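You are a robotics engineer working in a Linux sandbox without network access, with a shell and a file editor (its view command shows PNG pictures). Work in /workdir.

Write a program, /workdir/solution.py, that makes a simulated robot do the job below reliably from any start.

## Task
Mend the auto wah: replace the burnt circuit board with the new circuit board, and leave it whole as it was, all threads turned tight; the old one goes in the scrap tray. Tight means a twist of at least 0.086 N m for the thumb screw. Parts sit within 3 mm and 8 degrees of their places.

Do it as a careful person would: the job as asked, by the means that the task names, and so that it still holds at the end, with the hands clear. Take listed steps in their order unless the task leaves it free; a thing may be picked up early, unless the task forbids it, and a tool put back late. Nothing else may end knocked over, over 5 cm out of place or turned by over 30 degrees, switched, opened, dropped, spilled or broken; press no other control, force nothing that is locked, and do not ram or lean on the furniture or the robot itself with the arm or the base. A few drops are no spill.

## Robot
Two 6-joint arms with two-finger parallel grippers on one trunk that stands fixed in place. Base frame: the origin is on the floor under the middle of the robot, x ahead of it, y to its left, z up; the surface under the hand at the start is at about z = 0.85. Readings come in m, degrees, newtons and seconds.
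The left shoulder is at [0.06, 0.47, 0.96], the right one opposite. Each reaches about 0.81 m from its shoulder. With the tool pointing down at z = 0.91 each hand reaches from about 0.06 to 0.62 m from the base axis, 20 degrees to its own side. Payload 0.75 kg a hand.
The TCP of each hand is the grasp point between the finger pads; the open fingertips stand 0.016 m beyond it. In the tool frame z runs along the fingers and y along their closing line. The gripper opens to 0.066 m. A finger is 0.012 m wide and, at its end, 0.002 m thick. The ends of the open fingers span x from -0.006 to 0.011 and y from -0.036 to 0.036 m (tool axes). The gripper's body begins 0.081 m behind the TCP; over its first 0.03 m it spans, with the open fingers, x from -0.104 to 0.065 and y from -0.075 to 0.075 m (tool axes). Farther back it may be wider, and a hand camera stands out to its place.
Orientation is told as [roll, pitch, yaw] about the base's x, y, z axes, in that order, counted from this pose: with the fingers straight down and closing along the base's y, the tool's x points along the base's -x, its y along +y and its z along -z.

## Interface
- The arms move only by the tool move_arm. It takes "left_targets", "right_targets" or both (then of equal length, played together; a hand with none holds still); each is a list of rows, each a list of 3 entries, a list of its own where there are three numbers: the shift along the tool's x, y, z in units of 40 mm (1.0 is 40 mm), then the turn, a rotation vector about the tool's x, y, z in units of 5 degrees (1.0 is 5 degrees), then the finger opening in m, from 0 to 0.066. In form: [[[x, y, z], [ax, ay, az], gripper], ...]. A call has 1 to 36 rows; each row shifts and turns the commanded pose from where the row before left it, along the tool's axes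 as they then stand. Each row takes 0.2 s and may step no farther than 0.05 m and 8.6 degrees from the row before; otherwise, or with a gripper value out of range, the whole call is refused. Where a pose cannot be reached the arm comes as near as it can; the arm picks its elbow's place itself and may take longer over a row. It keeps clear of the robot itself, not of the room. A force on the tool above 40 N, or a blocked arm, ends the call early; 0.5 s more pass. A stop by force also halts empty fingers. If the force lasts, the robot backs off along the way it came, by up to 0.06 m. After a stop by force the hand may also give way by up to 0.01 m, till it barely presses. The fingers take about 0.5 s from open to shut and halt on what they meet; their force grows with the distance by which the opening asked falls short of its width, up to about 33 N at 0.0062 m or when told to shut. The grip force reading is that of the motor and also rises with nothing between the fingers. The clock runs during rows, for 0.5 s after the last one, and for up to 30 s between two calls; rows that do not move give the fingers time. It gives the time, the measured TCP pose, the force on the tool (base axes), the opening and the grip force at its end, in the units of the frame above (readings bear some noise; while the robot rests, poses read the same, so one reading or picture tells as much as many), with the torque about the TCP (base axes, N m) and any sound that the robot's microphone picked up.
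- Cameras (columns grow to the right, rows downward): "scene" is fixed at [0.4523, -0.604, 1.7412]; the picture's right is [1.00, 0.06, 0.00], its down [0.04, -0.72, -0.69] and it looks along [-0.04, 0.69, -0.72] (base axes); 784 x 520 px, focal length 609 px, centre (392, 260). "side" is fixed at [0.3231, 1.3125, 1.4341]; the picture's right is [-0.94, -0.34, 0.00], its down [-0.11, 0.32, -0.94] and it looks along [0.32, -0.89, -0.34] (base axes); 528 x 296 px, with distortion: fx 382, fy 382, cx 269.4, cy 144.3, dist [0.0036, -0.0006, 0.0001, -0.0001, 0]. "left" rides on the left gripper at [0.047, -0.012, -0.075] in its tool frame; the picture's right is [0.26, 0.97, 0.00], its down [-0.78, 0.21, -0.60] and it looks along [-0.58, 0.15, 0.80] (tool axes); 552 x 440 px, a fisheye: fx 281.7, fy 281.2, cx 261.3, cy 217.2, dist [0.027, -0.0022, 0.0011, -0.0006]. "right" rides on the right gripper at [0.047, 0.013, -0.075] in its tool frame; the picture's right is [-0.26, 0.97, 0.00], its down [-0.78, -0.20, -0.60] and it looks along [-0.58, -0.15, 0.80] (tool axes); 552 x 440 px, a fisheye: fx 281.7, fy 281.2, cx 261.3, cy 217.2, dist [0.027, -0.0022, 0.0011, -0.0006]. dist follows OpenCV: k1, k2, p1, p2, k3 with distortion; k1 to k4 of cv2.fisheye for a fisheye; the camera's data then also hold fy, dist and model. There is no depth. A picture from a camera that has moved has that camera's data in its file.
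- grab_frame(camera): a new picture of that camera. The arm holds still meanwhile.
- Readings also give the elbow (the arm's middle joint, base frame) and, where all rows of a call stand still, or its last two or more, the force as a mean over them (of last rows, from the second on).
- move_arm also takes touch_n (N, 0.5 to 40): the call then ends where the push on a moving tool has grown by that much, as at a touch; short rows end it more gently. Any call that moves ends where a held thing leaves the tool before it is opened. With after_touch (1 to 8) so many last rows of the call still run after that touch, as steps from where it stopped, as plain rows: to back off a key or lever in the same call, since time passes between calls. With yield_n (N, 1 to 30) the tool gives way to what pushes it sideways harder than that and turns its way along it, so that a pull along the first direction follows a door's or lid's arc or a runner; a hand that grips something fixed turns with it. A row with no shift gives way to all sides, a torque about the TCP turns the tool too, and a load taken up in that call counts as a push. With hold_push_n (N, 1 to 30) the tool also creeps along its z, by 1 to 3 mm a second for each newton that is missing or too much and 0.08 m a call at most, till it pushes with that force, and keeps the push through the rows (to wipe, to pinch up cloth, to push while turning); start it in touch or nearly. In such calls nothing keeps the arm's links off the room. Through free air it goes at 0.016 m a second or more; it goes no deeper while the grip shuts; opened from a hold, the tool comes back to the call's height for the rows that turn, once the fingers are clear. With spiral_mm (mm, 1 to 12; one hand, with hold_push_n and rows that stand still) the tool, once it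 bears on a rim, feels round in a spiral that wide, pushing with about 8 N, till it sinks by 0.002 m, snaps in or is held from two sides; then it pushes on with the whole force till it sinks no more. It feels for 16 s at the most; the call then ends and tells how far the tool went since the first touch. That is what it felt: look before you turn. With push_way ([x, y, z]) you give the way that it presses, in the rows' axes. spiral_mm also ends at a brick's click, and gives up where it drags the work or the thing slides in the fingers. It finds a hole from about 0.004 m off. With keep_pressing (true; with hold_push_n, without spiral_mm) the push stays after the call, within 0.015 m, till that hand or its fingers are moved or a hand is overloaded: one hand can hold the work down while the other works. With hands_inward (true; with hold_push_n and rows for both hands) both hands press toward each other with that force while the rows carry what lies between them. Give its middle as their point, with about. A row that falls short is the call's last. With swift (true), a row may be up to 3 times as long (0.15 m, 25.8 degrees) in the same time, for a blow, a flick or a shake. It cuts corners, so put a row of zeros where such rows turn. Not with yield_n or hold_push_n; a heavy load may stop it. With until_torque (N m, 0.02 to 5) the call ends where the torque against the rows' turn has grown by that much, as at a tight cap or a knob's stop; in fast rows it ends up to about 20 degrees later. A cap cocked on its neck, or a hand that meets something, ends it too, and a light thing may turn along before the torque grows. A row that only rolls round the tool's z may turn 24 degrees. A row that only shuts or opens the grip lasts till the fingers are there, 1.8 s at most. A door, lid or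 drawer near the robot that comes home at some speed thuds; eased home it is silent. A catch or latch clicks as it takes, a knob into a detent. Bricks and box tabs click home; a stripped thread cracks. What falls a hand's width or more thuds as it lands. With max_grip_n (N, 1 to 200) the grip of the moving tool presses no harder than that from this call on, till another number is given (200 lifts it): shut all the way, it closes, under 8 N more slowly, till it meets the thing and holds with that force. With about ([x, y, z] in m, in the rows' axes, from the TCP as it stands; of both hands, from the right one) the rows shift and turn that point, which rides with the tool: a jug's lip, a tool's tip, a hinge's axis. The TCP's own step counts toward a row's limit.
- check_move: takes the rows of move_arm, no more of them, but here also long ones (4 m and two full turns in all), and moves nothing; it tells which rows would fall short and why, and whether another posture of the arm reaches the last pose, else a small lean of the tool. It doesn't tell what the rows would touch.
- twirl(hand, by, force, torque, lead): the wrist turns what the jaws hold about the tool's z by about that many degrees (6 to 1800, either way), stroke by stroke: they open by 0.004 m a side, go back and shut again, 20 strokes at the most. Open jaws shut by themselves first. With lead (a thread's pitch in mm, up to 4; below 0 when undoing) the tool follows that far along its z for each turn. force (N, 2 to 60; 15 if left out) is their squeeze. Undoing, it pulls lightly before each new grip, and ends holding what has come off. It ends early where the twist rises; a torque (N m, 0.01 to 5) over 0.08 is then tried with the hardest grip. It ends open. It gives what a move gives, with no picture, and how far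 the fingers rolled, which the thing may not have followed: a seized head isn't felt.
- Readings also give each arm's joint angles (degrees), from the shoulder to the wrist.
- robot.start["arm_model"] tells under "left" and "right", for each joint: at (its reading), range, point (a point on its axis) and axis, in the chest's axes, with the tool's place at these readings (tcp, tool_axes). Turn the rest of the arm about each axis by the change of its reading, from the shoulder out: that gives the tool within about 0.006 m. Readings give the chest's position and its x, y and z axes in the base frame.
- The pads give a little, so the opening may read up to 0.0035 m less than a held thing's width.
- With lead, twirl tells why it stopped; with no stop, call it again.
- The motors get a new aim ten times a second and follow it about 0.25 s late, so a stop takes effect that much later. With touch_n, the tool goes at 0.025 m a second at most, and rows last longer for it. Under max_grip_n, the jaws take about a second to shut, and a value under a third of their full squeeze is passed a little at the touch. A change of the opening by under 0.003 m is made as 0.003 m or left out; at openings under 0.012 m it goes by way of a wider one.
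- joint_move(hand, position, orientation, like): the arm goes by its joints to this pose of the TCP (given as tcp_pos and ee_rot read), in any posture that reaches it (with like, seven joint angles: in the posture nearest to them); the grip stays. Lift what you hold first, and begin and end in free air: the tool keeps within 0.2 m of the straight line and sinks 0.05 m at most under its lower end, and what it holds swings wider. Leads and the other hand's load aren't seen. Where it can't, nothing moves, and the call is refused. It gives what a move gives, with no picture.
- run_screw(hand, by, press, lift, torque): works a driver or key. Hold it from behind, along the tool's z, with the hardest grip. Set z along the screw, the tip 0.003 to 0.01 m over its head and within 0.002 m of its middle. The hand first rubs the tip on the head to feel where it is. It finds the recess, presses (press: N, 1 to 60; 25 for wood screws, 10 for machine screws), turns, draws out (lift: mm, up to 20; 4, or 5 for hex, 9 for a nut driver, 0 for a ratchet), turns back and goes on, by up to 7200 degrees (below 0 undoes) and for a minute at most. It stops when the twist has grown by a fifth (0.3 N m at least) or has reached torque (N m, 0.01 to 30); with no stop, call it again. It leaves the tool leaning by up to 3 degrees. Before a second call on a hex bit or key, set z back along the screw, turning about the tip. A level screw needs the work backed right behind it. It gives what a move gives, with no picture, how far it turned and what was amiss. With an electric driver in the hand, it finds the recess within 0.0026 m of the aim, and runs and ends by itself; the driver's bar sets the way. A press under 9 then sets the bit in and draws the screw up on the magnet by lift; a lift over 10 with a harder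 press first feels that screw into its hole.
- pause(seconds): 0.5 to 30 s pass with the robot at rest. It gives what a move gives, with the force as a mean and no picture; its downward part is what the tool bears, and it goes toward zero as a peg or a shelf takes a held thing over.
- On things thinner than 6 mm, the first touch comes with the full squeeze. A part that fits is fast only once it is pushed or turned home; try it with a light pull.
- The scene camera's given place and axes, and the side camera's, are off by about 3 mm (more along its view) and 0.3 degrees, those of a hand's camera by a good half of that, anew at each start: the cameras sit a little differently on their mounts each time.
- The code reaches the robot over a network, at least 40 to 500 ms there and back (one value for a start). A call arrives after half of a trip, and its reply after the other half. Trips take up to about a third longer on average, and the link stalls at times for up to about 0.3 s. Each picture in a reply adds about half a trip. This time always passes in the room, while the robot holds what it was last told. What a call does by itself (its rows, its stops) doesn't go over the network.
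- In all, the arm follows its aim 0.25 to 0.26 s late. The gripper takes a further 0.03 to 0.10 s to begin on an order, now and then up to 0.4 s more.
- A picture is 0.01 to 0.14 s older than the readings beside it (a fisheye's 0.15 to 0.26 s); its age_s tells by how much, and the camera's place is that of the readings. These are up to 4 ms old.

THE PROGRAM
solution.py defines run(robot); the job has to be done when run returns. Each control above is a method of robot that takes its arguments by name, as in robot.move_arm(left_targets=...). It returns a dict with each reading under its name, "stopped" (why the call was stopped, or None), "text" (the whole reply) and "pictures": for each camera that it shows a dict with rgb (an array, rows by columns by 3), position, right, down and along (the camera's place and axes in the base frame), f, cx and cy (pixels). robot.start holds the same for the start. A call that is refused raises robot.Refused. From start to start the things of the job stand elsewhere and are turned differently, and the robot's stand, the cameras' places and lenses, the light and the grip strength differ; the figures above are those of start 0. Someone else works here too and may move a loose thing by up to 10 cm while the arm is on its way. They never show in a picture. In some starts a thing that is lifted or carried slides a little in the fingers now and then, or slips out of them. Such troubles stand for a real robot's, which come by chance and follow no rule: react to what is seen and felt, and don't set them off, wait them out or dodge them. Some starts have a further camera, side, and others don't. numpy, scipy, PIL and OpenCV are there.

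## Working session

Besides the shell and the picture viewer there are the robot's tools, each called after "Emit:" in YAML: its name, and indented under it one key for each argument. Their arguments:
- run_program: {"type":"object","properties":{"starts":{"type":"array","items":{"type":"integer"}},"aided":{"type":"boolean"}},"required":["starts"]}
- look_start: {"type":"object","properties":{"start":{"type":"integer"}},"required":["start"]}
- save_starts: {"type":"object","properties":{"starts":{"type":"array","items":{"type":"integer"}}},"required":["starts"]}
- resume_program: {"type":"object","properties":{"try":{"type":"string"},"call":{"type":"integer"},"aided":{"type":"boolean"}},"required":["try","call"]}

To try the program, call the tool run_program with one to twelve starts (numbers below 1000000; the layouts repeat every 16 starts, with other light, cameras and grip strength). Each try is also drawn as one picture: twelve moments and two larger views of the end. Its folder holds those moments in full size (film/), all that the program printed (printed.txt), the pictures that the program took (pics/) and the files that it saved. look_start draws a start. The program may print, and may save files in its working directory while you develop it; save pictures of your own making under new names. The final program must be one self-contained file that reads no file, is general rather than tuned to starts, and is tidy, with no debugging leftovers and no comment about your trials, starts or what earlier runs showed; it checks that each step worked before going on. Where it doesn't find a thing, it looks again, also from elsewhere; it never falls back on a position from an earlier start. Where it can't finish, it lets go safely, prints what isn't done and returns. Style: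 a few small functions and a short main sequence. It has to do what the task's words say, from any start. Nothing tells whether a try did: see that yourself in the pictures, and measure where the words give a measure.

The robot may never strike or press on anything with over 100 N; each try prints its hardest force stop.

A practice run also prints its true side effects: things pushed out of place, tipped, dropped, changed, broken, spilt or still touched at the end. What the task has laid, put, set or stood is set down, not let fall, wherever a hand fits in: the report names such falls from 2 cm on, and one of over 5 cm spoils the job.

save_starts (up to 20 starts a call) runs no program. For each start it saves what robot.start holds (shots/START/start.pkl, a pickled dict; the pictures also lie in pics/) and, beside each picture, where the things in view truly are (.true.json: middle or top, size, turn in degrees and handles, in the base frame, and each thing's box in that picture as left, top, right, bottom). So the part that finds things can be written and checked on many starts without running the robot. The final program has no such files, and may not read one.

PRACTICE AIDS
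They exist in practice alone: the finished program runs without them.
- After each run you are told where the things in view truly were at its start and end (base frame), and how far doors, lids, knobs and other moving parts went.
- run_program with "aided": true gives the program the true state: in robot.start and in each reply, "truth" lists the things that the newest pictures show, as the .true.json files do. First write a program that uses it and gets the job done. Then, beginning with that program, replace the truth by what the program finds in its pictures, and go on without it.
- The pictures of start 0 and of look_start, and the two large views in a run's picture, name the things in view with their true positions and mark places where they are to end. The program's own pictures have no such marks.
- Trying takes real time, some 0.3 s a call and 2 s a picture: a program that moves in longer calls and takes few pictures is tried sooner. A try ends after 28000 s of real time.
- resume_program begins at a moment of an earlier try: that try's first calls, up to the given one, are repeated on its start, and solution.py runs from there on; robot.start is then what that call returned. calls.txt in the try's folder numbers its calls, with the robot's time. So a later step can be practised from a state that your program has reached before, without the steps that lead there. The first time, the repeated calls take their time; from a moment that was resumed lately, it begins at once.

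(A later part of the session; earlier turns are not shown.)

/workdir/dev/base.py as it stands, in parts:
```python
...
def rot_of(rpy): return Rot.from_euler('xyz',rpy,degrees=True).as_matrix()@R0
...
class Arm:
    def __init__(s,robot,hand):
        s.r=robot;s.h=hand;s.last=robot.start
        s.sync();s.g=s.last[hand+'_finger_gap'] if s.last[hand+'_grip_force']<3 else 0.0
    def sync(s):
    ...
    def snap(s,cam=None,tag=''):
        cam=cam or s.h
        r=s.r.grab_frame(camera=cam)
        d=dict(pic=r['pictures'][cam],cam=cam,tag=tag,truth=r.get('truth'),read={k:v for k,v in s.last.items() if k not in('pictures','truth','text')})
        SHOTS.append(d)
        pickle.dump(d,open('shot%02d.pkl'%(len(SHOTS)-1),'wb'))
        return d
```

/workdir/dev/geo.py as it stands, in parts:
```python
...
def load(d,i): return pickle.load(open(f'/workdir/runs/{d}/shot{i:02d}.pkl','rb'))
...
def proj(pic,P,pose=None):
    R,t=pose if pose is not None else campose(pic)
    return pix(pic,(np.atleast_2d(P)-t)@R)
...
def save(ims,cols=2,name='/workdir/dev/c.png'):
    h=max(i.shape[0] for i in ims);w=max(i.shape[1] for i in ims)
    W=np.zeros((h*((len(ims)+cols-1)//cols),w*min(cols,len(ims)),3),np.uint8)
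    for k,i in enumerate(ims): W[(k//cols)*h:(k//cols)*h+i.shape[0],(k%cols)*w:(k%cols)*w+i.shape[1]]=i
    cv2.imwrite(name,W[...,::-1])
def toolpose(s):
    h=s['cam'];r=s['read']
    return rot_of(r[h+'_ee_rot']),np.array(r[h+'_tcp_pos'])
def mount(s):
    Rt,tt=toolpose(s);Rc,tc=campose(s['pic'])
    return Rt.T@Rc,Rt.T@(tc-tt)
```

View /workdir/dev/c.png

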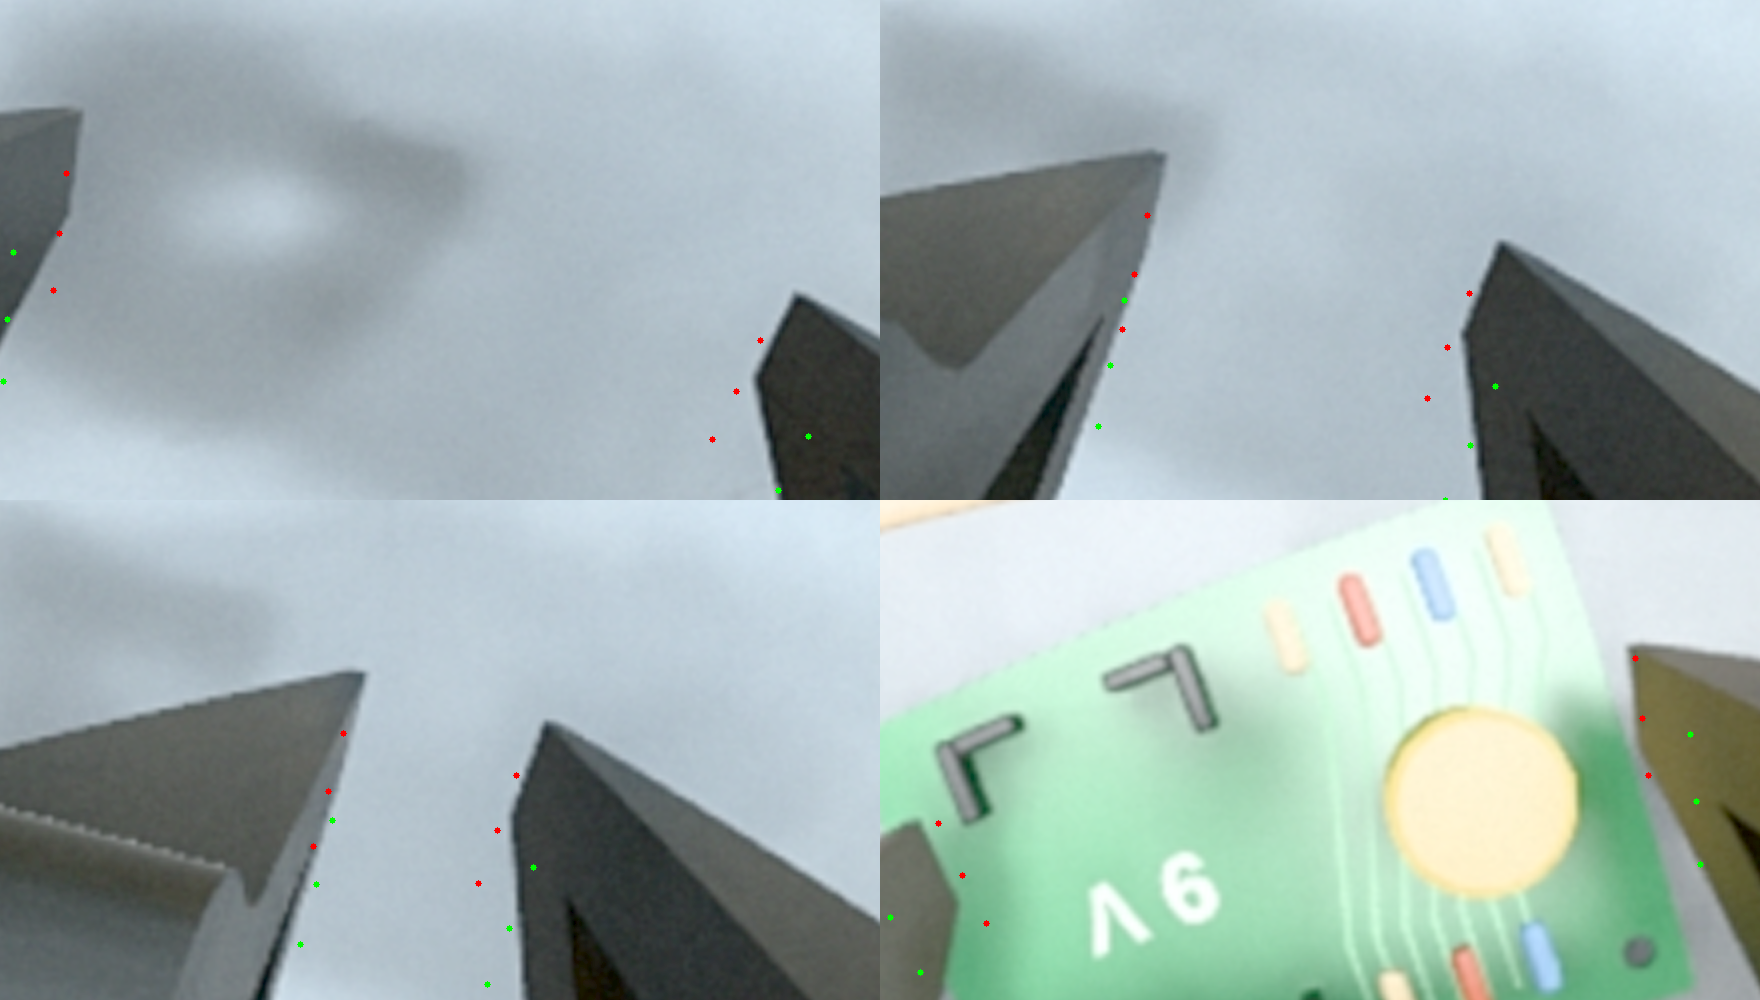

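```bash
cd /workdir; cat >> dev/geo.py <<'E'
from scipy.ndimage import map_coordinates, gaussian_filter
def profiles(img,uv,n,reach,step=0.5):
    s=np.arange(-reach,reach+1e-6,step)
    P=uv[:,None,:]+s[None,:,None]*n[:,None,:]
    return s,cv2.remap(img,P[...,0].astype(np.float32),P[...,1].astype(np.float32),cv2.INTER_LINEAR,borderMode=cv2.BORDER_REPLICATE)
def find_edges(img,uv,n,reach,step=0.5):
    """offset along n of the strongest rise of img"""
    s,p=profiles(img,uv,n,reach+1.5,step)
    g=p[:,4:]-p[:,:-4];s=s[2:-2]
    k=np.clip(np.argmax(g[:,1:-1],1)+1,1,len(s)-2);i=np.arange(len(k))
    a,b,c=g[i,k-1],g[i,k],g[i,k+1]
    off=s[k]+step*np.clip(0.5*(a-c)/np.minimum(a-2*b+c,-1e-6),-1,1)
    return off,b
E
cat > dev/fing.py <<'E'
import sys;sys.path.insert(0,'/workdir/dev')
from geo import *
S=[]
for k in range(16):
    st=pickle.load(open(f'/workdir/shots/{k}/start.pkl','rb'))
    for h in('left','right'):
        S.append(dict(pic=st['pictures'][h],cam=h,read=st,key=(k,h)))
for i in (20,21,22,23):
    s=load('004_start3',i);s['key']=(3,'left');S.append(s)
for i in (14,15):
    s=load('003_start0',i);s['key']=(0,'left');S.append(s)
keys=sorted({s['key'] for s in S})
def poly(q,g,sy):
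    xb,xd,xa,ya,xe,th=q
    return np.array([[xa,sy*(g/2+ya),-0.02],[xb,sy*(g/2+th),0.016],[xb,sy*g/2,0.016],[xd,sy*g/2,0.016],[xe,sy*g/2,-0.03]])
segs=[(0,np.linspace(.25,.95,10)),(2,np.linspace(.15,.85,6)),(3,np.linspace(.04,.8,12))]
def pts(q,g):
    P=[];T=[]
    for sy in(-1,1):
        V=poly(q,g,sy)
        for i,l in segs:
            P.append(V[i]+l[:,None]*(V[i+1]-V[i]));T.append(np.tile((V[i+1]-V[i])*sy,(len(l),1)))
    return np.vstack(P),np.vstack(T)
def nrm(pic,P,T,m):
    uv=proj(pic,P,m);d=proj(pic,P+1e-3*T,m)-uv;d/=np.linalg.norm(d,axis=1)[:,None]
    return uv,np.c_[-d[:,1],d[:,0]]
q=np.array([0.005,-0.005,0.018,0.012,-0.018,0.002]);D={k:np.zeros(3) for k in keys}
for s in S:
    s['m']=mount(s);s['g']=s['read'][s['cam']+'_finger_gap']
    s['img']=cv2.GaussianBlur(s['pic']['rgb'].astype(np.float32).max(2),(0,0),0.7)
    s['img']=np.minimum(s['img'],140)
# coarse
for s in S[:32]:
    P,T=pts(q,s['g']);best=None
    sel=np.tile(np.r_[np.arange(10)>6,np.ones(6,bool),np.arange(12)<3],2)
    uv,n=nrm(s['pic'],P[sel],T[sel],s['m'])
    for dx in np.arange(-0.008,0.0081,0.001):
        for dy in np.arange(-0.008,0.0081,0.001):
            u=proj(s['pic'],P[sel],(s['m'][0],s['m'][1]+[dx,dy,0]))
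            _,p=profiles(s['img'],u,n,4,8);sc=(p[:,1]-p[:,0]).sum()
            if best is None or sc>best[0]: best=(sc,dx,dy)
    D[s['key']]=np.array([best[1],best[2],0])
for it,reach in enumerate([12,12,8,5,3,3]):
    for s in S:
        P,T=pts(q,s['g']);m=(s['m'][0],s['m'][1]+D[s['key']])
        uv,n=nrm(s['pic'],P,T,m);off,st=find_edges(s['img'],uv,n,reach)
        s['obs']=uv+off[:,None]*n;s['n']=n;s['w']=(st>15)*1.
    def res(x):
        r=[]
        for s in S:
            d=x[6:].reshape(-1,3)[keys.index(s['key'])]*1e-3
            P,_=pts(x[:6]*1e-3,s['g'])
            r.append(((proj(s['pic'],P,(s['m'][0],s['m'][1]+d))-s['obs'])*s['n']).sum(1)*s['w'])
        return np.r_[np.concatenate(r),x[6:]/5,(x[5]-2)*2]
    o=least_squares(res,np.r_[q,np.concatenate([D[k] for k in keys])]*1e3,loss='cauchy',f_scale=1.0,max_nfev=10)
    q=o.x[:6]*1e-3;D={k:o.x[6:].reshape(-1,3)[i]*1e-3 for i,k in enumerate(keys)}
    print(reach,q,np.median(abs(o.fun)))
A=np.array([D[k] for k in keys])*1e3
print('mean',A.mean(0),'sd',A.std(0));print(A.round(1).T)
M=np.array([s['m'][1] for s in S[:32]]);M[:,1]=abs(M[:,1]);print('given',M.mean(0),M.std(0))
Tm=np.array([s['m'][1]+D[s['key']] for s in S[:32]]);Tm[:,1]=abs(Tm[:,1]);print('true',Tm.mean(0),Tm.std(0))
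for h in('left','right'):
    Rs=Rot.from_matrix([s['m'][0] for s in S[:32] if s['cam']==h]);Rm=Rs.mean();print(h,Rm.as_matrix().T.ravel(),np.degrees((Rs*Rm.inv()).as_rotvec()).std(0))
print([round(float(np.median(abs(o.fun[i*56:(i+1)*56]))),2) for i in range(len(S))])
pickle.dump((q,D),open('/workdir/dev/fing.pkl','wb'))
E
python3 dev/fing.py
```

```text
12 [ 0.0054 -0.0038  0.0141  0.0133 -0.0127  0.0022] 0.5386033631191736
12 [ 0.0056 -0.0038  0.0135  0.0154 -0.013   0.0015] 0.41455022719719803
8 [ 0.0088 -0.0007  0.0163  0.016  -0.0099  0.0009] 0.4170963489901593
5 [ 0.0088 -0.0007  0.0164  0.0157 -0.01    0.0011] 0.40046247917966926
3 [ 0.0088 -0.0007  0.0164  0.0159 -0.01    0.001 ] 0.3945200397016357
3 [ 0.0088 -0.0007  0.0164  0.0158 -0.01    0.001 ] 0.3887207396572855
mean [0.0212 0.0516 0.5282] sd [1.4347 1.1972 1.8299]
[[-0.2  1.7  0.4 -1.7  1.5 -0.3 -3.7  0.6  1.4  0.8 -0.2 -1.1  1.  -1.1  0.6 -0.2  2.5 -1.3 -0.9 -1.6 -1.3 -0.9  1.8 -0.8  3.1 -0.7 -0.7  2.6 -0.8 -0.8 -0.3  1.1]
 [ 0.  -0.4  1.4  1.4 -0.4 -0.5 -0.3  0.6  2.3 -1.1  1.3 -1.5  2.2 -1.5  0.6 -1.   0.3 -1.1 -1.1  0.8 -0.9 -0.2 -0.2 -2.5  0.3  0.1  1.3 -0.4  2.3 -0.8 -0.9  1.6]
 [ 2.6  0.5  1.1  1.4 -0.7  0.2  1.5  1.9 -1.2 -0.1 -1.6  3.   3.1 -1.  -1.7  3.6 -2.1  2.2  0.9 -1.7  2.  -1.1 -2.1  0.9  0.2 -1.6  1.1 -0.   3.8  1.9  2.7 -2.8]]
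given [ 0.0472  0.0125 -0.0753] [0.0006 0.0006 0.0001]
true [ 0.0472  0.012  -0.0748] [0.0012 0.0011 0.0018]
left [ 0.2561  0.9666  0.0003 -0.7758  0.2058 -0.5965 -0.5766  0.1525  0.8026] [0.0508 0.0595 0.0434]
right [-0.2558  0.9667  0.0002 -0.7758 -0.2052 -0.5967 -0.5768 -0.1528  0.8024] [0.0508 0.0445 0.0513]
[0.39, 0.47, 0.15, 0.62, 0.21, 0.47, 0.63, 0.66, 0.22, 0.46, 0.14, 0.42, 0.37, 0.45, 0.34, 0.41, 0.27, 0.48, 0.32, 0.36, 0.44, 0.61, 0.33, 0.47, 0.28, 0.52, 0.27, 0.54, 0.25, 0.56, 0.32, 0.48, 0.77, 0.49, 0.59, 0.27, 0.46, 0.37]
```

```bash
cd /workdir; cat >> dev/fing.py <<'E'
ims=[]
for i in (4,5,6,7):
    s=S[i];m=(s['m'][0],s['m'][1]+D[s['key']])
    im=cv2.resize(s['pic']['rgb'],None,fx=3,fy=3,interpolation=cv2.INTER_CUBIC)
    im=(255*(im/255.)**0.5).astype(np.uint8)
    P,_=pts(q,s['g'])
    for uv in proj(s['pic'],P,m): cv2.circle(im,(int(uv[0]*3+1.5),int(uv[1]*3+1.5)),2,(255,0,0),-1)
    ims.append(im[330:850,380:1280])
save(ims)
for h in (0,1): print(np.median([o.fun[i*56:(i+1)*56] for i in range(h,32,2)],0).round(1))
E
python3 dev/fing.py | tail -4
```

```text
[-0.2 -0.1  0.  -0.1  0.  -0.1  0.   0.2  0.1  0.2 -0.5 -0.9 -0.6 -0.7 -0.8 -1.1 -0.8 -0.4 -0.1  0.   0.5  0.8  1.3  1.7  2.   2.6  3.2  3.3  0.1  0.1  0.1  0.1  0.2  0.1  0.1  0.1  0.1  0.2  0.1
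  0.2  0.2  0.2  0.3  0.2  0.1  0.1  0.1 -0.  -0.1  0.  -0.1 -0.2 -0.1 -0.2 -0.2 -0.1]
[-0.2 -0.4 -0.5 -0.4 -0.4 -0.5 -0.4 -0.5 -0.4 -0.3  0.4  0.5  0.5  0.5  0.5  0.5 -0.   0.  -0.  -0.2 -0.1 -0.4 -0.2 -0.3 -0.7 -0.9 -1.  -0.8  0.5  0.2  0.4  0.3  0.4  0.4  0.1  0.2 -0.1  0.1 -0.4
 -0.5 -0.5 -0.6 -0.8 -0.6 -0.7 -0.4  0.1  0.4  0.6  1.1  1.5  1.9  2.5  2.9  3.5  3.5]
```

View /workdir/dev/c.png

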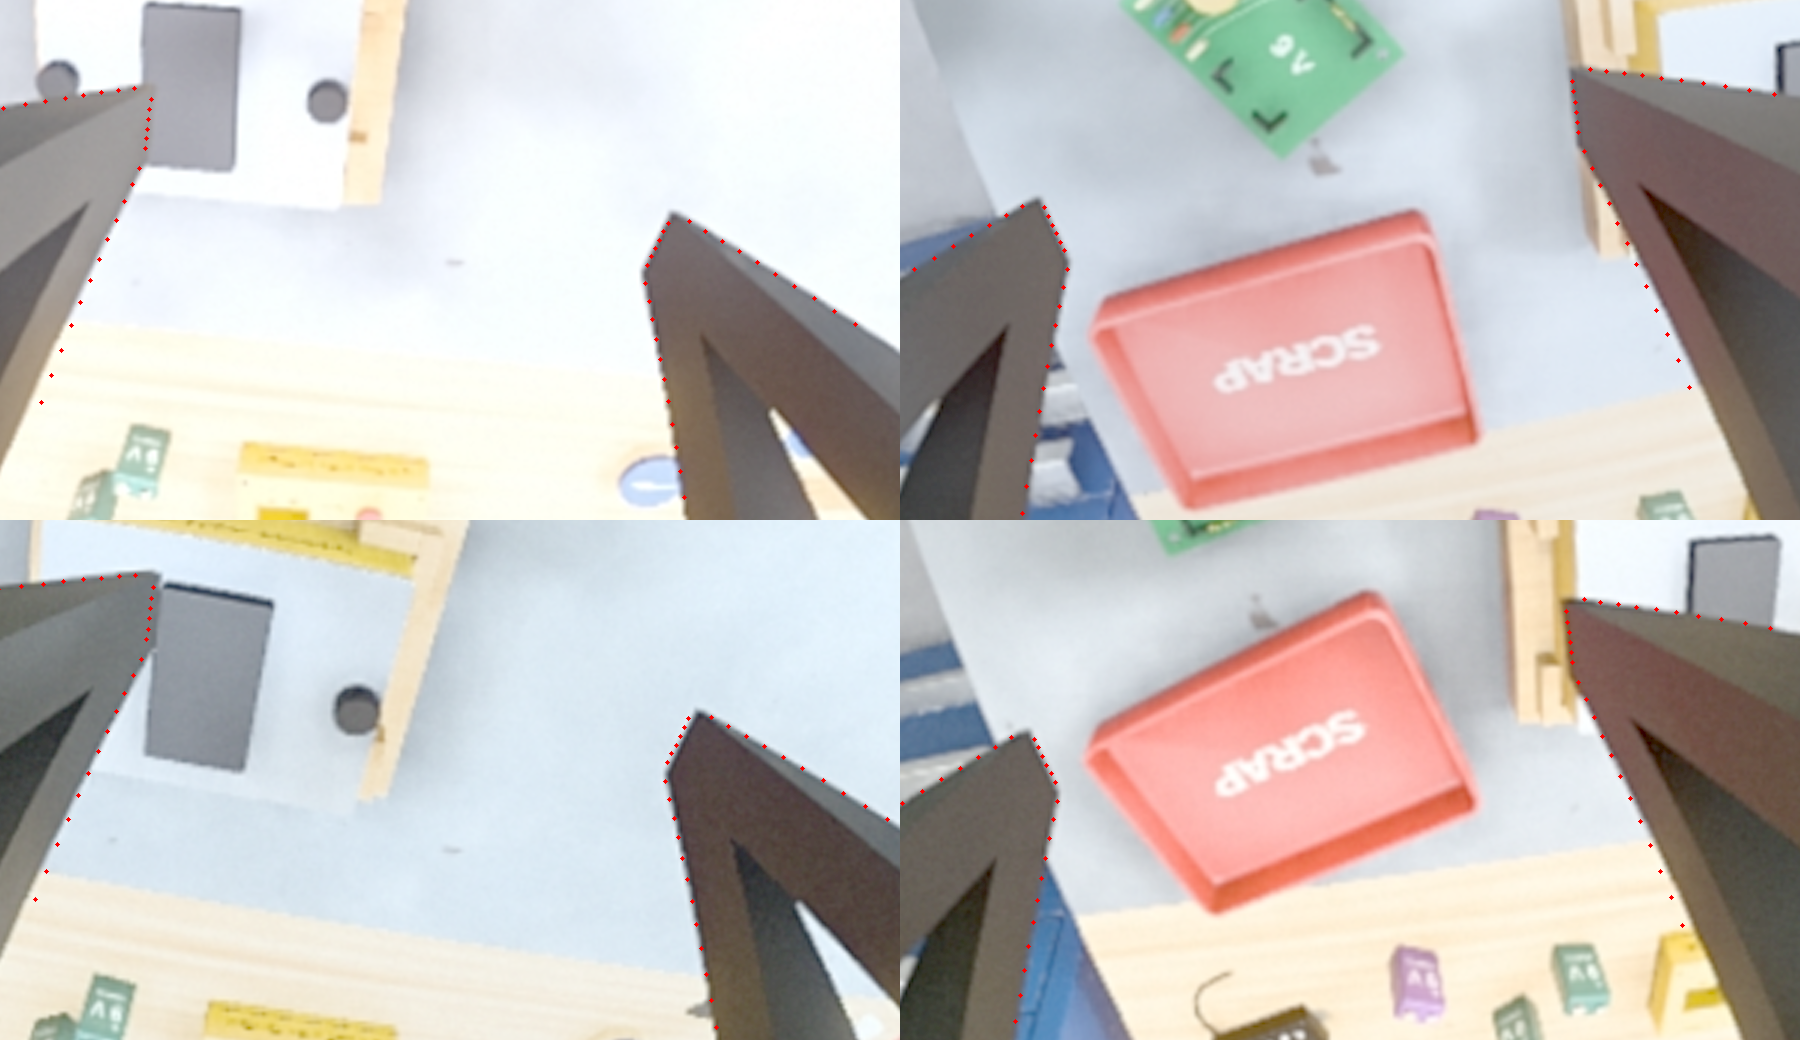

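```bash
cd /workdir; python3 - <<'E'
s=open('dev/fing.py').read()
s=s[:s.index('ims=[]')]
s=s.replace("xb,xd,xa,ya,xe,th=q","xb,xd,xa,ya,xe,th,ye,y0=q;g=g+2*y0").replace("[xe,sy*g/2,-0.03]","[xe,sy*(g/2+ye),-0.03]")
s=s.replace("q=np.array([0.005,-0.005,0.018,0.012,-0.018,0.002])","q=np.array([0.0088,-0.0007,0.0164,0.0158,-0.01,0.001,0.002,0])")
s=s.replace("x[6:]","x[8:]").replace("x[:6]","x[:8]").replace("(x[5]-2)*2","(x[5]-1.5)*.2")
open('dev/fing.py','w').write(s+"\nfor h in (0,1): print(np.median([o.fun[i*56:(i+1)*56] for i in range(h,32,2)],0).round(1))\n")
E
python3 dev/fing.py
```

```text
12 [ 0.0091 -0.0006  0.0164  0.0171 -0.0161  0.0016  0.0043  0.0001] 0.2771491852138528
12 [ 0.0084 -0.0012  0.0158  0.0171 -0.0178  0.0017  0.0047  0.0001] 0.2716492968108358
8 [ 0.0084 -0.0012  0.0158  0.0171 -0.0178  0.0016  0.0047  0.0001] 0.27090057378422905
5 [ 0.0084 -0.0012  0.0158  0.0171 -0.0178  0.0016  0.0047  0.0001] 0.2738181103887679
3 [ 0.0084 -0.0012  0.0158  0.0171 -0.0178  0.0016  0.0047  0.0001] 0.2712337017437731
3 [ 0.0084 -0.0012  0.0158  0.017  -0.0178  0.0016  0.0047  0.0001] 0.26993878163275253
mean [ 0.03    0.0295 -0.0817] sd [1.4333 1.1345 1.8424]
[[-0.1  1.9  0.4 -1.7  1.5 -0.4 -3.3  0.6  1.4  0.8 -0.2 -1.2  1.  -1.1  0.8 -0.2  2.5 -1.4 -0.8 -1.6 -1.2 -0.9  1.7 -0.8  3.2 -0.7 -0.8  2.6 -0.7 -0.7 -0.4  1. ]
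 [-0.3 -0.1  1.1  1.7 -0.6 -0.2 -0.7  1.   2.1 -0.9  0.9 -1.3  1.8 -1.2  0.2 -0.8  0.1 -1.  -1.5  1.2 -1.3  0.1 -0.5 -2.3 -0.1  0.3  1.  -0.2  2.  -0.5 -1.2  1.9]
 [ 2.1 -0.4  0.5  1.  -1.3 -0.4  0.1  1.2 -1.8 -0.6 -2.4  2.5  2.3 -1.6 -2.7  3.  -2.5  2.   0.  -2.3  1.4 -1.5 -2.6  0.4 -0.5 -2.1  0.7 -0.5  3.2  1.   2.4 -3.1]]
given [ 0.0472  0.0125 -0.0753] [0.0006 0.0006 0.0001]
true [ 0.0472  0.0123 -0.0754] [0.0012 0.0011 0.0019]
left [ 0.2561  0.9666  0.0003 -0.7758  0.2058 -0.5965 -0.5766  0.1525  0.8026] [0.0508 0.0595 0.0434]
right [-0.2558  0.9667  0.0002 -0.7758 -0.2052 -0.5967 -0.5768 -0.1528  0.8024] [0.0508 0.0445 0.0513]
[0.49, 0.3, 0.18, 0.32, 0.35, 0.22, 0.67, 0.26, 0.14, 0.27, 0.22, 0.31, 0.24, 0.24, 0.23, 0.21, 0.16, 0.39, 0.25, 0.15, 0.2, 0.38, 0.2, 0.28, 0.18, 0.3, 0.29, 0.35, 0.13, 0.25, 0.29, 0.2, 0.41, 0.34, 0.27, 0.23, 0.45, 0.32]
[-0.1 -0.2 -0.1 -0.2 -0.1 -0.3 -0.   0.1  0.   0.1  0.3  0.1  0.3  0.1 -0.  -0.2  0.1  0.1  0.1  0.  -0.  -0.1 -0.  -0.1 -0.1 -0.1  0.   0.   0.2  0.2  0.1  0.2  0.2  0.1  0.2  0.2  0.2  0.3 -0.1
 -0.2 -0.1 -0.1 -0.1 -0.1  0.1  0.1  0.2  0.1  0.1  0.1  0.1  0.1  0.1  0.2  0.2  0.4]
[-0.2 -0.4 -0.3 -0.4 -0.3 -0.4 -0.3 -0.5 -0.2 -0.3  0.   0.2  0.   0.2  0.2  0.3  0.1  0.  -0.   0.1 -0.2 -0.1 -0.1 -0.1 -0.3 -0.3 -0.2 -0.6  0.5  0.4  0.4  0.1  0.3  0.3  0.1  0.1 -0.1  0.1  0.2
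  0.1  0.   0.   0.  -0.  -0.1 -0.   0.1  0.  -0.  -0.1 -0.  -0.1 -0.   0.   0.1  0.2]
```

```bash
cd /workdir; cat >> dev/geo.py <<'E'
def finger_poly(g,sy):
    return np.array([[0.0158,sy*(g/2+0.0171),-0.02],[0.0084,sy*(g/2+0.0017),0.016],[0.0084,sy*(g/2+.0001),0.016],[-0.0012,sy*(g/2+.0001),0.016],[-0.0178,sy*(g/2+0.0048),-0.03]])
def finger_mask(pic,m,g,grow=4):
    mask=np.zeros(pic['rgb'].shape[:2],np.uint8)
    for sy in(-1,1):
        V=finger_poly(g,sy)
        for body in (np.vstack([V,[[0.022,sy*(g/2+0.03),-0.05],[0.022,sy*(g/2+0.006),-0.05],[-0.028,sy*(g/2+0.007),-0.058],[-0.028,sy*(g/2+.03),-0.058]]]),
                     box(0.0,0.0255,*sorted([sy*(g/2+0.003),sy*(g/2+0.032)]),-0.07,-0.036)):
            P=np.vstack([a+(b-a)*np.linspace(0,1,7)[:,None] for a in body for b in body])
            uv=proj(pic,P,m)
            cv2.fillConvexPoly(mask,cv2.convexHull(np.round(uv).astype(np.int32)),1)
    return cv2.dilate(mask,np.ones((2*grow+1,)*2,np.uint8))>0
def box(x0,x1,y0,y1,z0,z1): return np.array([[x,y,z] for x in(x0,x1) for y in(y0,y1) for z in(z0,z1)],float)
def ring(x,y,z,r,n=24):
    a=np.arange(n)*2*np.pi/n;return np.c_[x+r*np.cos(a),y+r*np.sin(a),np.full(n,z)]
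def cyl(x,y,z0,z1,r,n=32): return np.vstack([ring(x,y,z0,r,n),ring(x,y,z1,r,n)])
def rect(x0,x1,y0,y1,z): return np.array([[x0,y0,z],[x1,y0,z],[x1,y1,z],[x0,y1,z]],float)
def hull_order(V,eye):
    d=V-eye;a=d.mean(0);a/=np.linalg.norm(a)
    u=np.cross(a,[0.3,0.9,0.1]);u/=np.linalg.norm(u);v=np.cross(a,u)
    p=np.c_[d@u,d@v]/(d@a)[:,None]
    return cv2.convexHull((p*1000).astype(np.float32),returnPoints=False).ravel()
def outline(V,eye,spacing=0.003,trim=0.002):
    o=hull_order(V,eye);I=[];J=[];L=[]
    for i,j in zip(o,np.roll(o,-1)):
        d=np.linalg.norm(V[j]-V[i])
        l=[0.5] if d<2*trim+spacing else np.linspace(trim/d,1-trim/d,int((d-2*trim)/spacing)+1)
        I+=[i]*len(l);J+=[j]*len(l);L+=list(l)
    return np.array(I),np.array(J),np.array(L)[:,None]
def blocked(P,eye,b):
    lo,hi=b.min(0),b.max(0);d=P-eye
    with np.errstate(divide='ignore',invalid='ignore'):
        t0=(lo-eye)/d;t1=(hi-eye)/d
    tn=np.minimum(t0,t1).max(1);tf=np.maximum(t0,t1).min(1)
    return (tn<tf)&(tn<0.99)&(tf>0)
def colour_edges(img,uv,n,reach,step=0.5):
    s,p=profiles(img,uv,n,reach+1.5,step)
    g=np.linalg.norm(p[:,4:]-p[:,:-4],axis=2);s=s[2:-2]
    g=g*np.exp(-0.5*(s/(1.2*reach))**2)
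    k=np.clip(np.argmax(g[:,1:-1],1)+1,1,len(s)-2);i=np.arange(len(k))
    a,b,c=g[i,k-1],g[i,k],g[i,k+1]
    return s[k]+step*np.clip(0.5*(a-c)/np.minimum(a-2*b+c,-1e-6),-1,1),b
def bundle(S,model,q,free,reaches,verbose=True,rp=4.,tp=8.):
    """S: shots with 'pose' (tool R,t in model frame), 'm' mount; model(q,s)->(parts,occluders); part=(verts,kind)"""
    q=dict(q)
    def cam(s,x):
        R=Rot.from_rotvec(np.radians(x[:3])).as_matrix()@s['pose'][0];t=s['pose'][1]+x[3:6]*1e-3
        return R@s['m'][0],t+R@s['m'][1]
    for s in S:
        s.setdefault('x',np.zeros(7));s['rgbf']=cv2.GaussianBlur(s['pic']['rgb'].astype(np.float32),(0,0),0.7)
        s['mask']=finger_mask(s['pic'],s['m'],s['read'][s['cam']+'_finger_gap'])
    for reach,shape in reaches:
        fr=free if shape else []
        for s in S:
            c=cam(s,s['x']);parts,occ=model(q,s);s['smp']=[];s['obs']=[];s['n']=[];s['b']=[]
            f=s['rgbf'];ch=dict(dark=f.max(2),green=-(2*f[...,1]-f[...,0]-f[...,2]),yellow=-(f[...,0]-f[...,2]),notgreen=(f[...,1]-f[...,0]),blue=f[...,2],red=f[...,0])
            for k,(V,kind) in enumerate(parts):
                if shape==0 and kind=='any': continue
                I,J,L=outline(V,c[1]);P=V[I]*(1-L)+V[J]*L
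                uv=proj(s['pic'],P,c);d=proj(s['pic'],P+1e-2*(V[J]-V[I]),c)-uv;d/=np.linalg.norm(d,axis=1)[:,None]+1e-12
                n=np.c_[d[:,1],-d[:,0]]
                n*=np.sign(((uv-proj(s['pic'],V.mean(0),c))*n).sum(1))[:,None]
                ok=(uv>3).all(1)&(uv<[548,436]).all(1)&(np.hypot(uv[:,0]-261,uv[:,1]-217)<295)
                for b in occ:
                    if b is not V and not (b.min(0)<=V.min(0)+1e-4).all()&(b.max(0)>=V.max(0)-1e-4).all(): ok&=~blocked(P,c[1],b)
                ui=np.clip(uv.round().astype(int),0,[551,439]);ok&=~s['mask'][ui[:,1],ui[:,0]]
                off,st=colour_edges(f,uv,n,reach) if kind=='any' else find_edges(ch[kind],uv,n,reach)
                ok&=st>(12 if kind=='any' else 20)
                s['smp'].append((k,I[ok],J[ok],L[ok]));s['obs'].append((uv+off[:,None]*n)[ok]);s['n'].append(n[ok]);s['b'].append(np.full(ok.sum(),kind=='dark'))
            s['obs']=np.vstack(s['obs']);s['n']=np.vstack(s['n']);s['b']=np.concatenate(s['b'])
        def pts(s,qq):
            parts,_=model(qq,s);return np.vstack([parts[k][0][I]*(1-L)+parts[k][0][J]*L for k,I,J,L in s['smp']])
        def r1(s,x,qq):
            return np.r_[((proj(s['pic'],pts(s,qq),cam(s,x))-s['obs'])*s['n']).sum(1)-x[6]*s['b'],x[:3]/rp*.5,x[3:6]/tp*.5,x[6]*s.get('bw',5)]
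        def res(x):
            qq={**q,**{k:v*1e-3 for k,v in zip(fr,x)}}
            return np.concatenate([r1(s,x[len(fr)+7*i:len(fr)+7*i+7],qq) for i,s in enumerate(S)]+[[(v-q[k]*1e3)*0.2 for k,v in zip(fr,x)]])
        if fr:
            x=np.r_[[q[k]*1e3 for k in fr],np.concatenate([s['x'] for s in S])]
            for _ in range(4):
                r=res(x);Jm=np.zeros((len(r),len(x)));qq={**q,**{k:v*1e-3 for k,v in zip(fr,x)}}
                for j in range(len(fr)):
                    e=x.copy();e[j]+=1e-3;Jm[:,j]=(res(e)-r)/1e-3
                o=0
                for i,s in enumerate(S):
                    a=len(fr)+7*i;nn=len(s['obs'])+7
                    for j in range(7):
                        e=x[a:a+7].copy();e[j]+=1e-3;Jm[o:o+nn,a+j]=(r1(s,e,qq)-r[o:o+nn])/1e-3
                    o+=nn
                w=1/(1+(r/0.6)**2);x=x-np.linalg.solve(Jm.T@(Jm*w[:,None]),Jm.T@(w*r))
            q.update({k:v*1e-3 for k,v in zip(fr,x)})
            for i,s in enumerate(S): s['x']=x[len(fr)+7*i:len(fr)+7*i+7]
        else:
            for s in S: s['x']=least_squares(lambda x:r1(s,x,q),s['x'],loss='cauchy',f_scale=max(0.6,reach/5),max_nfev=15).x
    for s in S:
        s['c']=cam(s,s['x']);r=r1(s,s['x'],q)[:-7];s['uv']=proj(s['pic'],pts(s,q),s['c']);s['r']=r
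        if verbose: print(s.get('id'),'rot',s['x'][:3].round(1),'toolrot',(s['pose'][0].T@s['x'][:3]).round(1),'t',s['x'][3:6].round(1),'b',s['x'][6].round(2),'n',len(r),'med',np.median(abs(r)).round(2))
    if verbose: print({k:round(float(v)*1e3,2) for k,v in q.items()})
    return q
def draw(s,sc=2,crop=(60,0,490,300)):
    im=cv2.resize(s['pic']['rgb'],None,fx=sc,fy=sc,interpolation=cv2.INTER_CUBIC)
    for uv,r in zip(s['uv'],s['r']): cv2.circle(im,(int((uv[0]+.5)*sc*8-4),int((uv[1]+.5)*sc*8-4)),10,(255,0,0) if abs(r)>0.8 else (0,255,0),-1,cv2.LINE_AA,3)
    return im[int(crop[1]*sc):int(crop[3]*sc),int(crop[0]*sc):int(crop[2]*sc)]
def prep(d,i,key,origin,yaw=0):
    s=load(d,i);s['id']=(d[:3],i)
    _,D=pickle.load(open('/workdir/dev/fing.pkl','rb'))
    m=mount(s);s['m']=(m[0],m[1]+D[key]);R,t=toolpose(s)
    Q=Rot.from_euler('z',yaw,degrees=True).as_matrix()
    s['pose']=(Q.T@R,Q.T@(t-[origin[0],origin[1],0]));return s
E
cat > dev/b1.py <<'E'
import sys;sys.path.insert(0,'/workdir/dev')
from geo import *
q=dict(hx=.032,hy=.018,hz=.919,pz=.910,sr=.0076,s0=.911,s1=.9205,sy=.051,bz=.868,bx0=-.098,bx1=-.07,by=.045,px=-.083,py=.022,pr=.0025,cx=.067,cy=.08,cz=.876)
def model(q,s):
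    g=type('q',(),q)
    H=box(-g.hx,g.hx,-g.hy,g.hy,g.pz,g.hz);C=box(-.047,.047,-.0595,.0595,.858,g.pz)
    sc=[cyl(0,k*g.sy,g.s0,g.s1,g.sr) for k in(-1,1)]
    parts=[(H,'dark')]+[(c,'dark') for c in sc]+[(rect(-.047,.047,-.0595,.0595,g.pz),'any')]
    parts+=[(ring(g.px,k*g.py,g.bz,g.pr,12),'dark') for k in(-1,1)]
    return parts,[H,C]+sc
S=[prep('004_start3',i,(3,'left'),(.36,.07)) for i in range(8,14)]+[prep('003_start0',i,(0,'left'),(.36,.07)) for i in range(3,14)]
for s in S[6:]: s['bw']=0.5
for s in S: s['x']=np.array([0,0,0,0,0,0,0.])
free=['hx','hy','pz','sr','s0','s1','bz','px','py','pr']
q=bundle(S,model,q,free,[(22,0),(16,0),(8,0),(4,1),(3,1),(2,1),(2,1)])
save([draw(S[i],1.3) for i in(0,1,2,4,5,7,12,13,16)],3)
E
python3 dev/b1.py
```

```text
('004', 8) rot [ 1.  -2.6 -0.8] toolrot [-1.  -2.6  0.9] t [ 0.9 -0.  -1.8] b -0.02 n 249 med 0.18
('004', 9) rot [ 1.4 -2.4 -1.3] toolrot [-1.4 -2.4  1.3] t [ 1.2 -1.1 -1.3] b -0.15 n 214 med 0.15
('004', 10) rot [ 1.8 -2.1 -1.6] toolrot [-1.8 -2.1  1.5] t [ 1.5 -0.9 -1.2] b -0.04 n 170 med 0.13
('004', 11) rot [ 1.5 -2.3 -1. ] toolrot [-1.5 -2.3  1. ] t [ 0.9 -1.6 -1.6] b 0.03 n 240 med 0.14
('004', 12) rot [ 1.4 -2.3 -1.4] toolrot [-1.5 -2.3  1.4] t [ 2.1 -0.9 -2.1] b -0.06 n 212 med 0.15
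('004', 13) rot [ 1.3 -2.4 -1.8] toolrot [-1.3 -2.4  1.8] t [ 2.2 -1.  -1.9] b -0.17 n 240 med 0.21
('003', 3) rot [-0.5 -1.3  1.9] toolrot [ 0.5 -1.3 -1.9] t [-1.7 -0.3  0.6] b 0.17 n 235 med 0.27
('003', 4) rot [-0.3 -0.6  2. ] toolrot [ 0.3 -0.6 -2. ] t [-0.6 -1.2  0.7] b 0.1 n 179 med 0.27
('003', 5) rot [ 0.  -0.2  1.9] toolrot [ 0.  -0.1 -1.9] t [ 0.  -1.4  1. ] b 0.13 n 166 med 0.16
('003', 6) rot [ 0.2 -0.4  2.1] toolrot [-0.2 -0.4 -2.1] t [-0.4 -1.7 -0.1] b 0.38 n 204 med 0.22
('003', 7) rot [-0.2 -0.2  2.1] toolrot [ 0.2 -0.2 -2.1] t [ 0.2 -1.3  0.8] b 0.13 n 174 med 0.17
('003', 8) rot [-0.2 -0.6  2. ] toolrot [-0.4 -0.4 -2. ] t [-0.1 -0.5  0.6] b 0.12 n 227 med 0.14
('003', 9) rot [-0.2 -0.7  2. ] toolrot [-0.7  0.2 -2. ] t [ 0.3 -0.6  0.7] b 0.26 n 206 med 0.2
('003', 10) rot [ 0.7 -0.6  1.9] toolrot [ 0.7  0.6 -1.9] t [ 0.8 -2.   0.6] b 0.19 n 184 med 0.19
('003', 11) rot [-0.1 -0.7  2. ] toolrot [-0.5 -0.4 -2. ] t [-0.3 -0.7  0.8] b 0.09 n 228 med 0.16
('003', 12) rot [ 0.  -0.6  2. ] toolrot [ 0.5 -0.3 -2. ] t [-0.1 -2.3  0.7] b 0.43 n 208 med 0.21
('003', 13) rot [-1.1 -0.4  1.4] toolrot [ 0.5 -0.4 -1.7] t [-1.2 -2.   1. ] b 0.06 n 174 med 0.25
{'hx': 31.59, 'hy': 17.74, 'hz': 919.0, 'pz': 911.59, 'sr': 7.82, 's0': 912.28, 's1': 920.1, 'sy': 51.0, 'bz': 866.78, 'bx0': -98.0, 'bx1': -70.0, 'by': 45.0, 'px': -74.94, 'py': 21.95, 'pr': 2.4, 'cx': 67.0, 'cy': 80.0, 'cz': 876.0}
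```

View /workdir/dev/c.png

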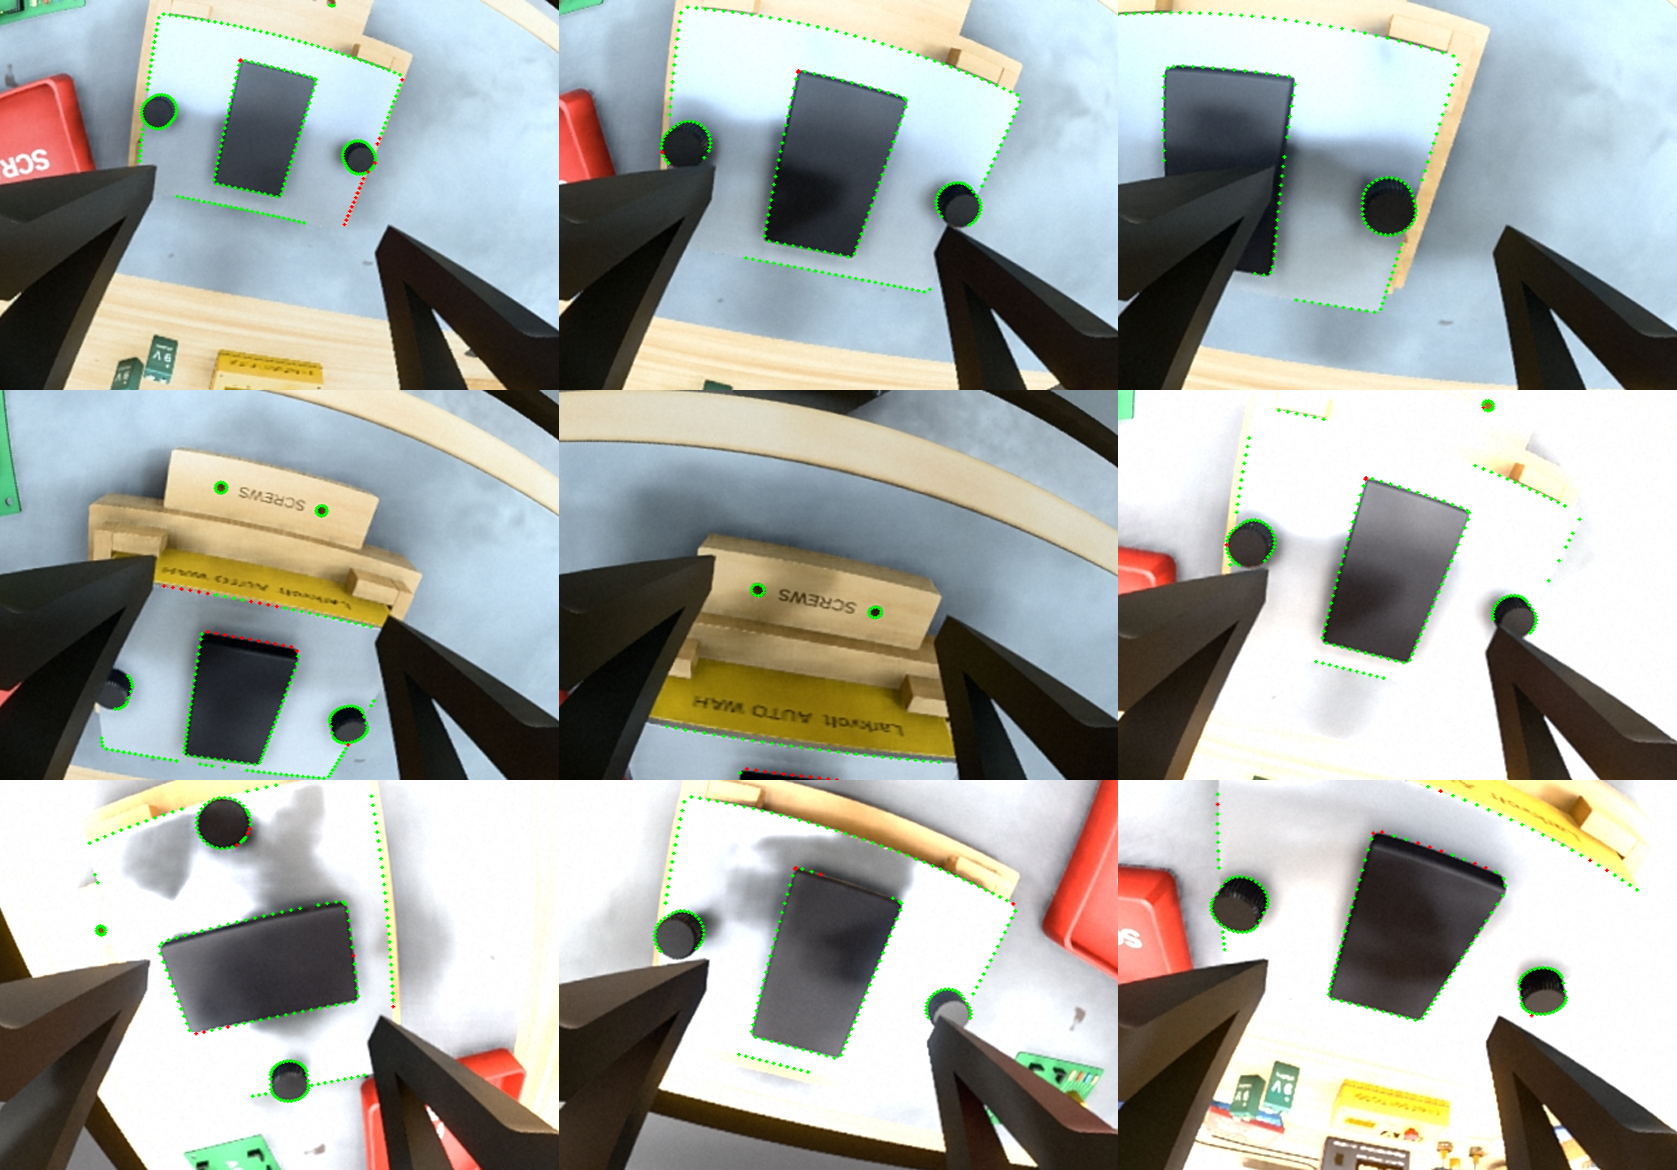

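```bash
cd /workdir; cat > dev/e3.py <<'E'
def run(robot):
    L=Arm(robot,'left');Arm.show=lambda s,t:None
    log=[]
    def go(p,R=None,**k):
        r=L.go(p,R,**k);log.append((L.p.copy(),L.R.copy(),{a:b for a,b in r.items() if a.startswith('left_')},r['clock']))
    c=np.array([0.36,0.12,0.97])
    go(c,rot_of([0,0,0]),hold=2)
    for _ in range(4): go(c,hold=2)
    seq=np.r_[np.arange(1.5,12.1,1.5),np.arange(10.5,-12.1,-1.5),np.arange(-10.5,0.1,1.5)]*1e-3
    rad=np.array([0.3,-0.35,0]);rad/=np.linalg.norm(rad)
    for ax in ([0,0,1],rad,np.cross([0,0,1],rad)):
        for d in seq: go(c+d*np.array(ax))
    rng=np.random.default_rng(0)
    for _ in range(40):
        go(c+rng.normal(size=3)*0.004,rot_of(rng.normal(size=3)*0.7))
    pickle.dump((log,robot.start['arm_model']),open('log.pkl','wb'))
E
cat dev/base.py dev/e3.py > solution.py
```

```text
(no output)
```

Emit:
run_program:
  starts: [3]

```text
start 3: the program ran to its end; ended at 122 s after 141 calls; force stops 0; side effects: none; picture: runs/005_start3/film.png
truly, at the start (base frame, m): new circuit board middle [0.289, -0.105, 0.859], turned -79.0 degrees; back plate middle [0.36, 0.07, 0.912], turned -90.0 degrees; thumb screw middle [0.36, 0.121, 0.91], turned -90.0 degrees; thumb screw middle [0.36, 0.019, 0.91], turned -90.0 degrees; wah scrap top [0.434, -0.112, 0.854], turned -72.0 degrees; wah pedal case middle [0.36, 0.07, 0.883], turned -90.0 degrees; scrap tray middle [0.434, -0.112, 0.864], turned -72.0 degrees; nine-volt battery middle [0.585, -0.065, 0.874], turned -117.0 degrees; test button middle [0.614, 0.162, 0.887], slid to -0.0 (shut 0.0, open 0.004); nine-volt battery middle [0.6, 0.03, 0.874], turned -98.0 degrees; battery tester middle [0.63, 0.14, 0.865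], turned -90.0 degrees; tip tinner tin lid middle [0.59, 0.33, 0.865], turned -90.0 degrees; nine-volt battery middle [0.645, -0.005, 0.874], turned -56.0 degrees
truly, at the end (base frame, m): new circuit board middle [0.289, -0.105, 0.859], turned -79.0 degrees; back plate middle [0.36, 0.07, 0.912], turned -90.0 degrees; thumb screw middle [0.36, 0.121, 0.91], turned -90.0 degrees; thumb screw middle [0.36, 0.019, 0.91], turned -90.0 degrees; wah scrap top [0.434, -0.112, 0.854], turned -72.0 degrees; wah pedal case middle [0.36, 0.07, 0.883], turned -90.0 degrees; scrap tray middle [0.434, -0.112, 0.864], turned -72.0 degrees; nine-volt battery middle [0.6, 0.03, 0.874], turned -98.0 degrees; test button middle [0.614, 0.162, 0.887], slid to -0.0 (shut 0.0, open 0.004); battery tester middle [0.63, 0.14, 0.865], turned -90.0 degrees; nine-volt battery middle [0.585, -0.065, 0.874], turned -117.0 degrees; nine-volt battery middle [0.645, -0.005, 0.874], turned -56.0 degrees; tip tinner tin lid middle [0.59, 0.33, 0.865], turned -90.0 degrees; tip tinner tin middle [0.59, 0.33, 0.857], turned -90.0 degrees; guitar pick middle [0.546, 0.377, 0.851], turned 21.0 degrees; desoldering wick middle [0.669, 0.299, 0.854], turned -75.0 degrees
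truly, parts that move: test button slides from 0 (shut) to 4 (open) mm: -0 at the start, -0 to -0 on the way, -0 at the end
```

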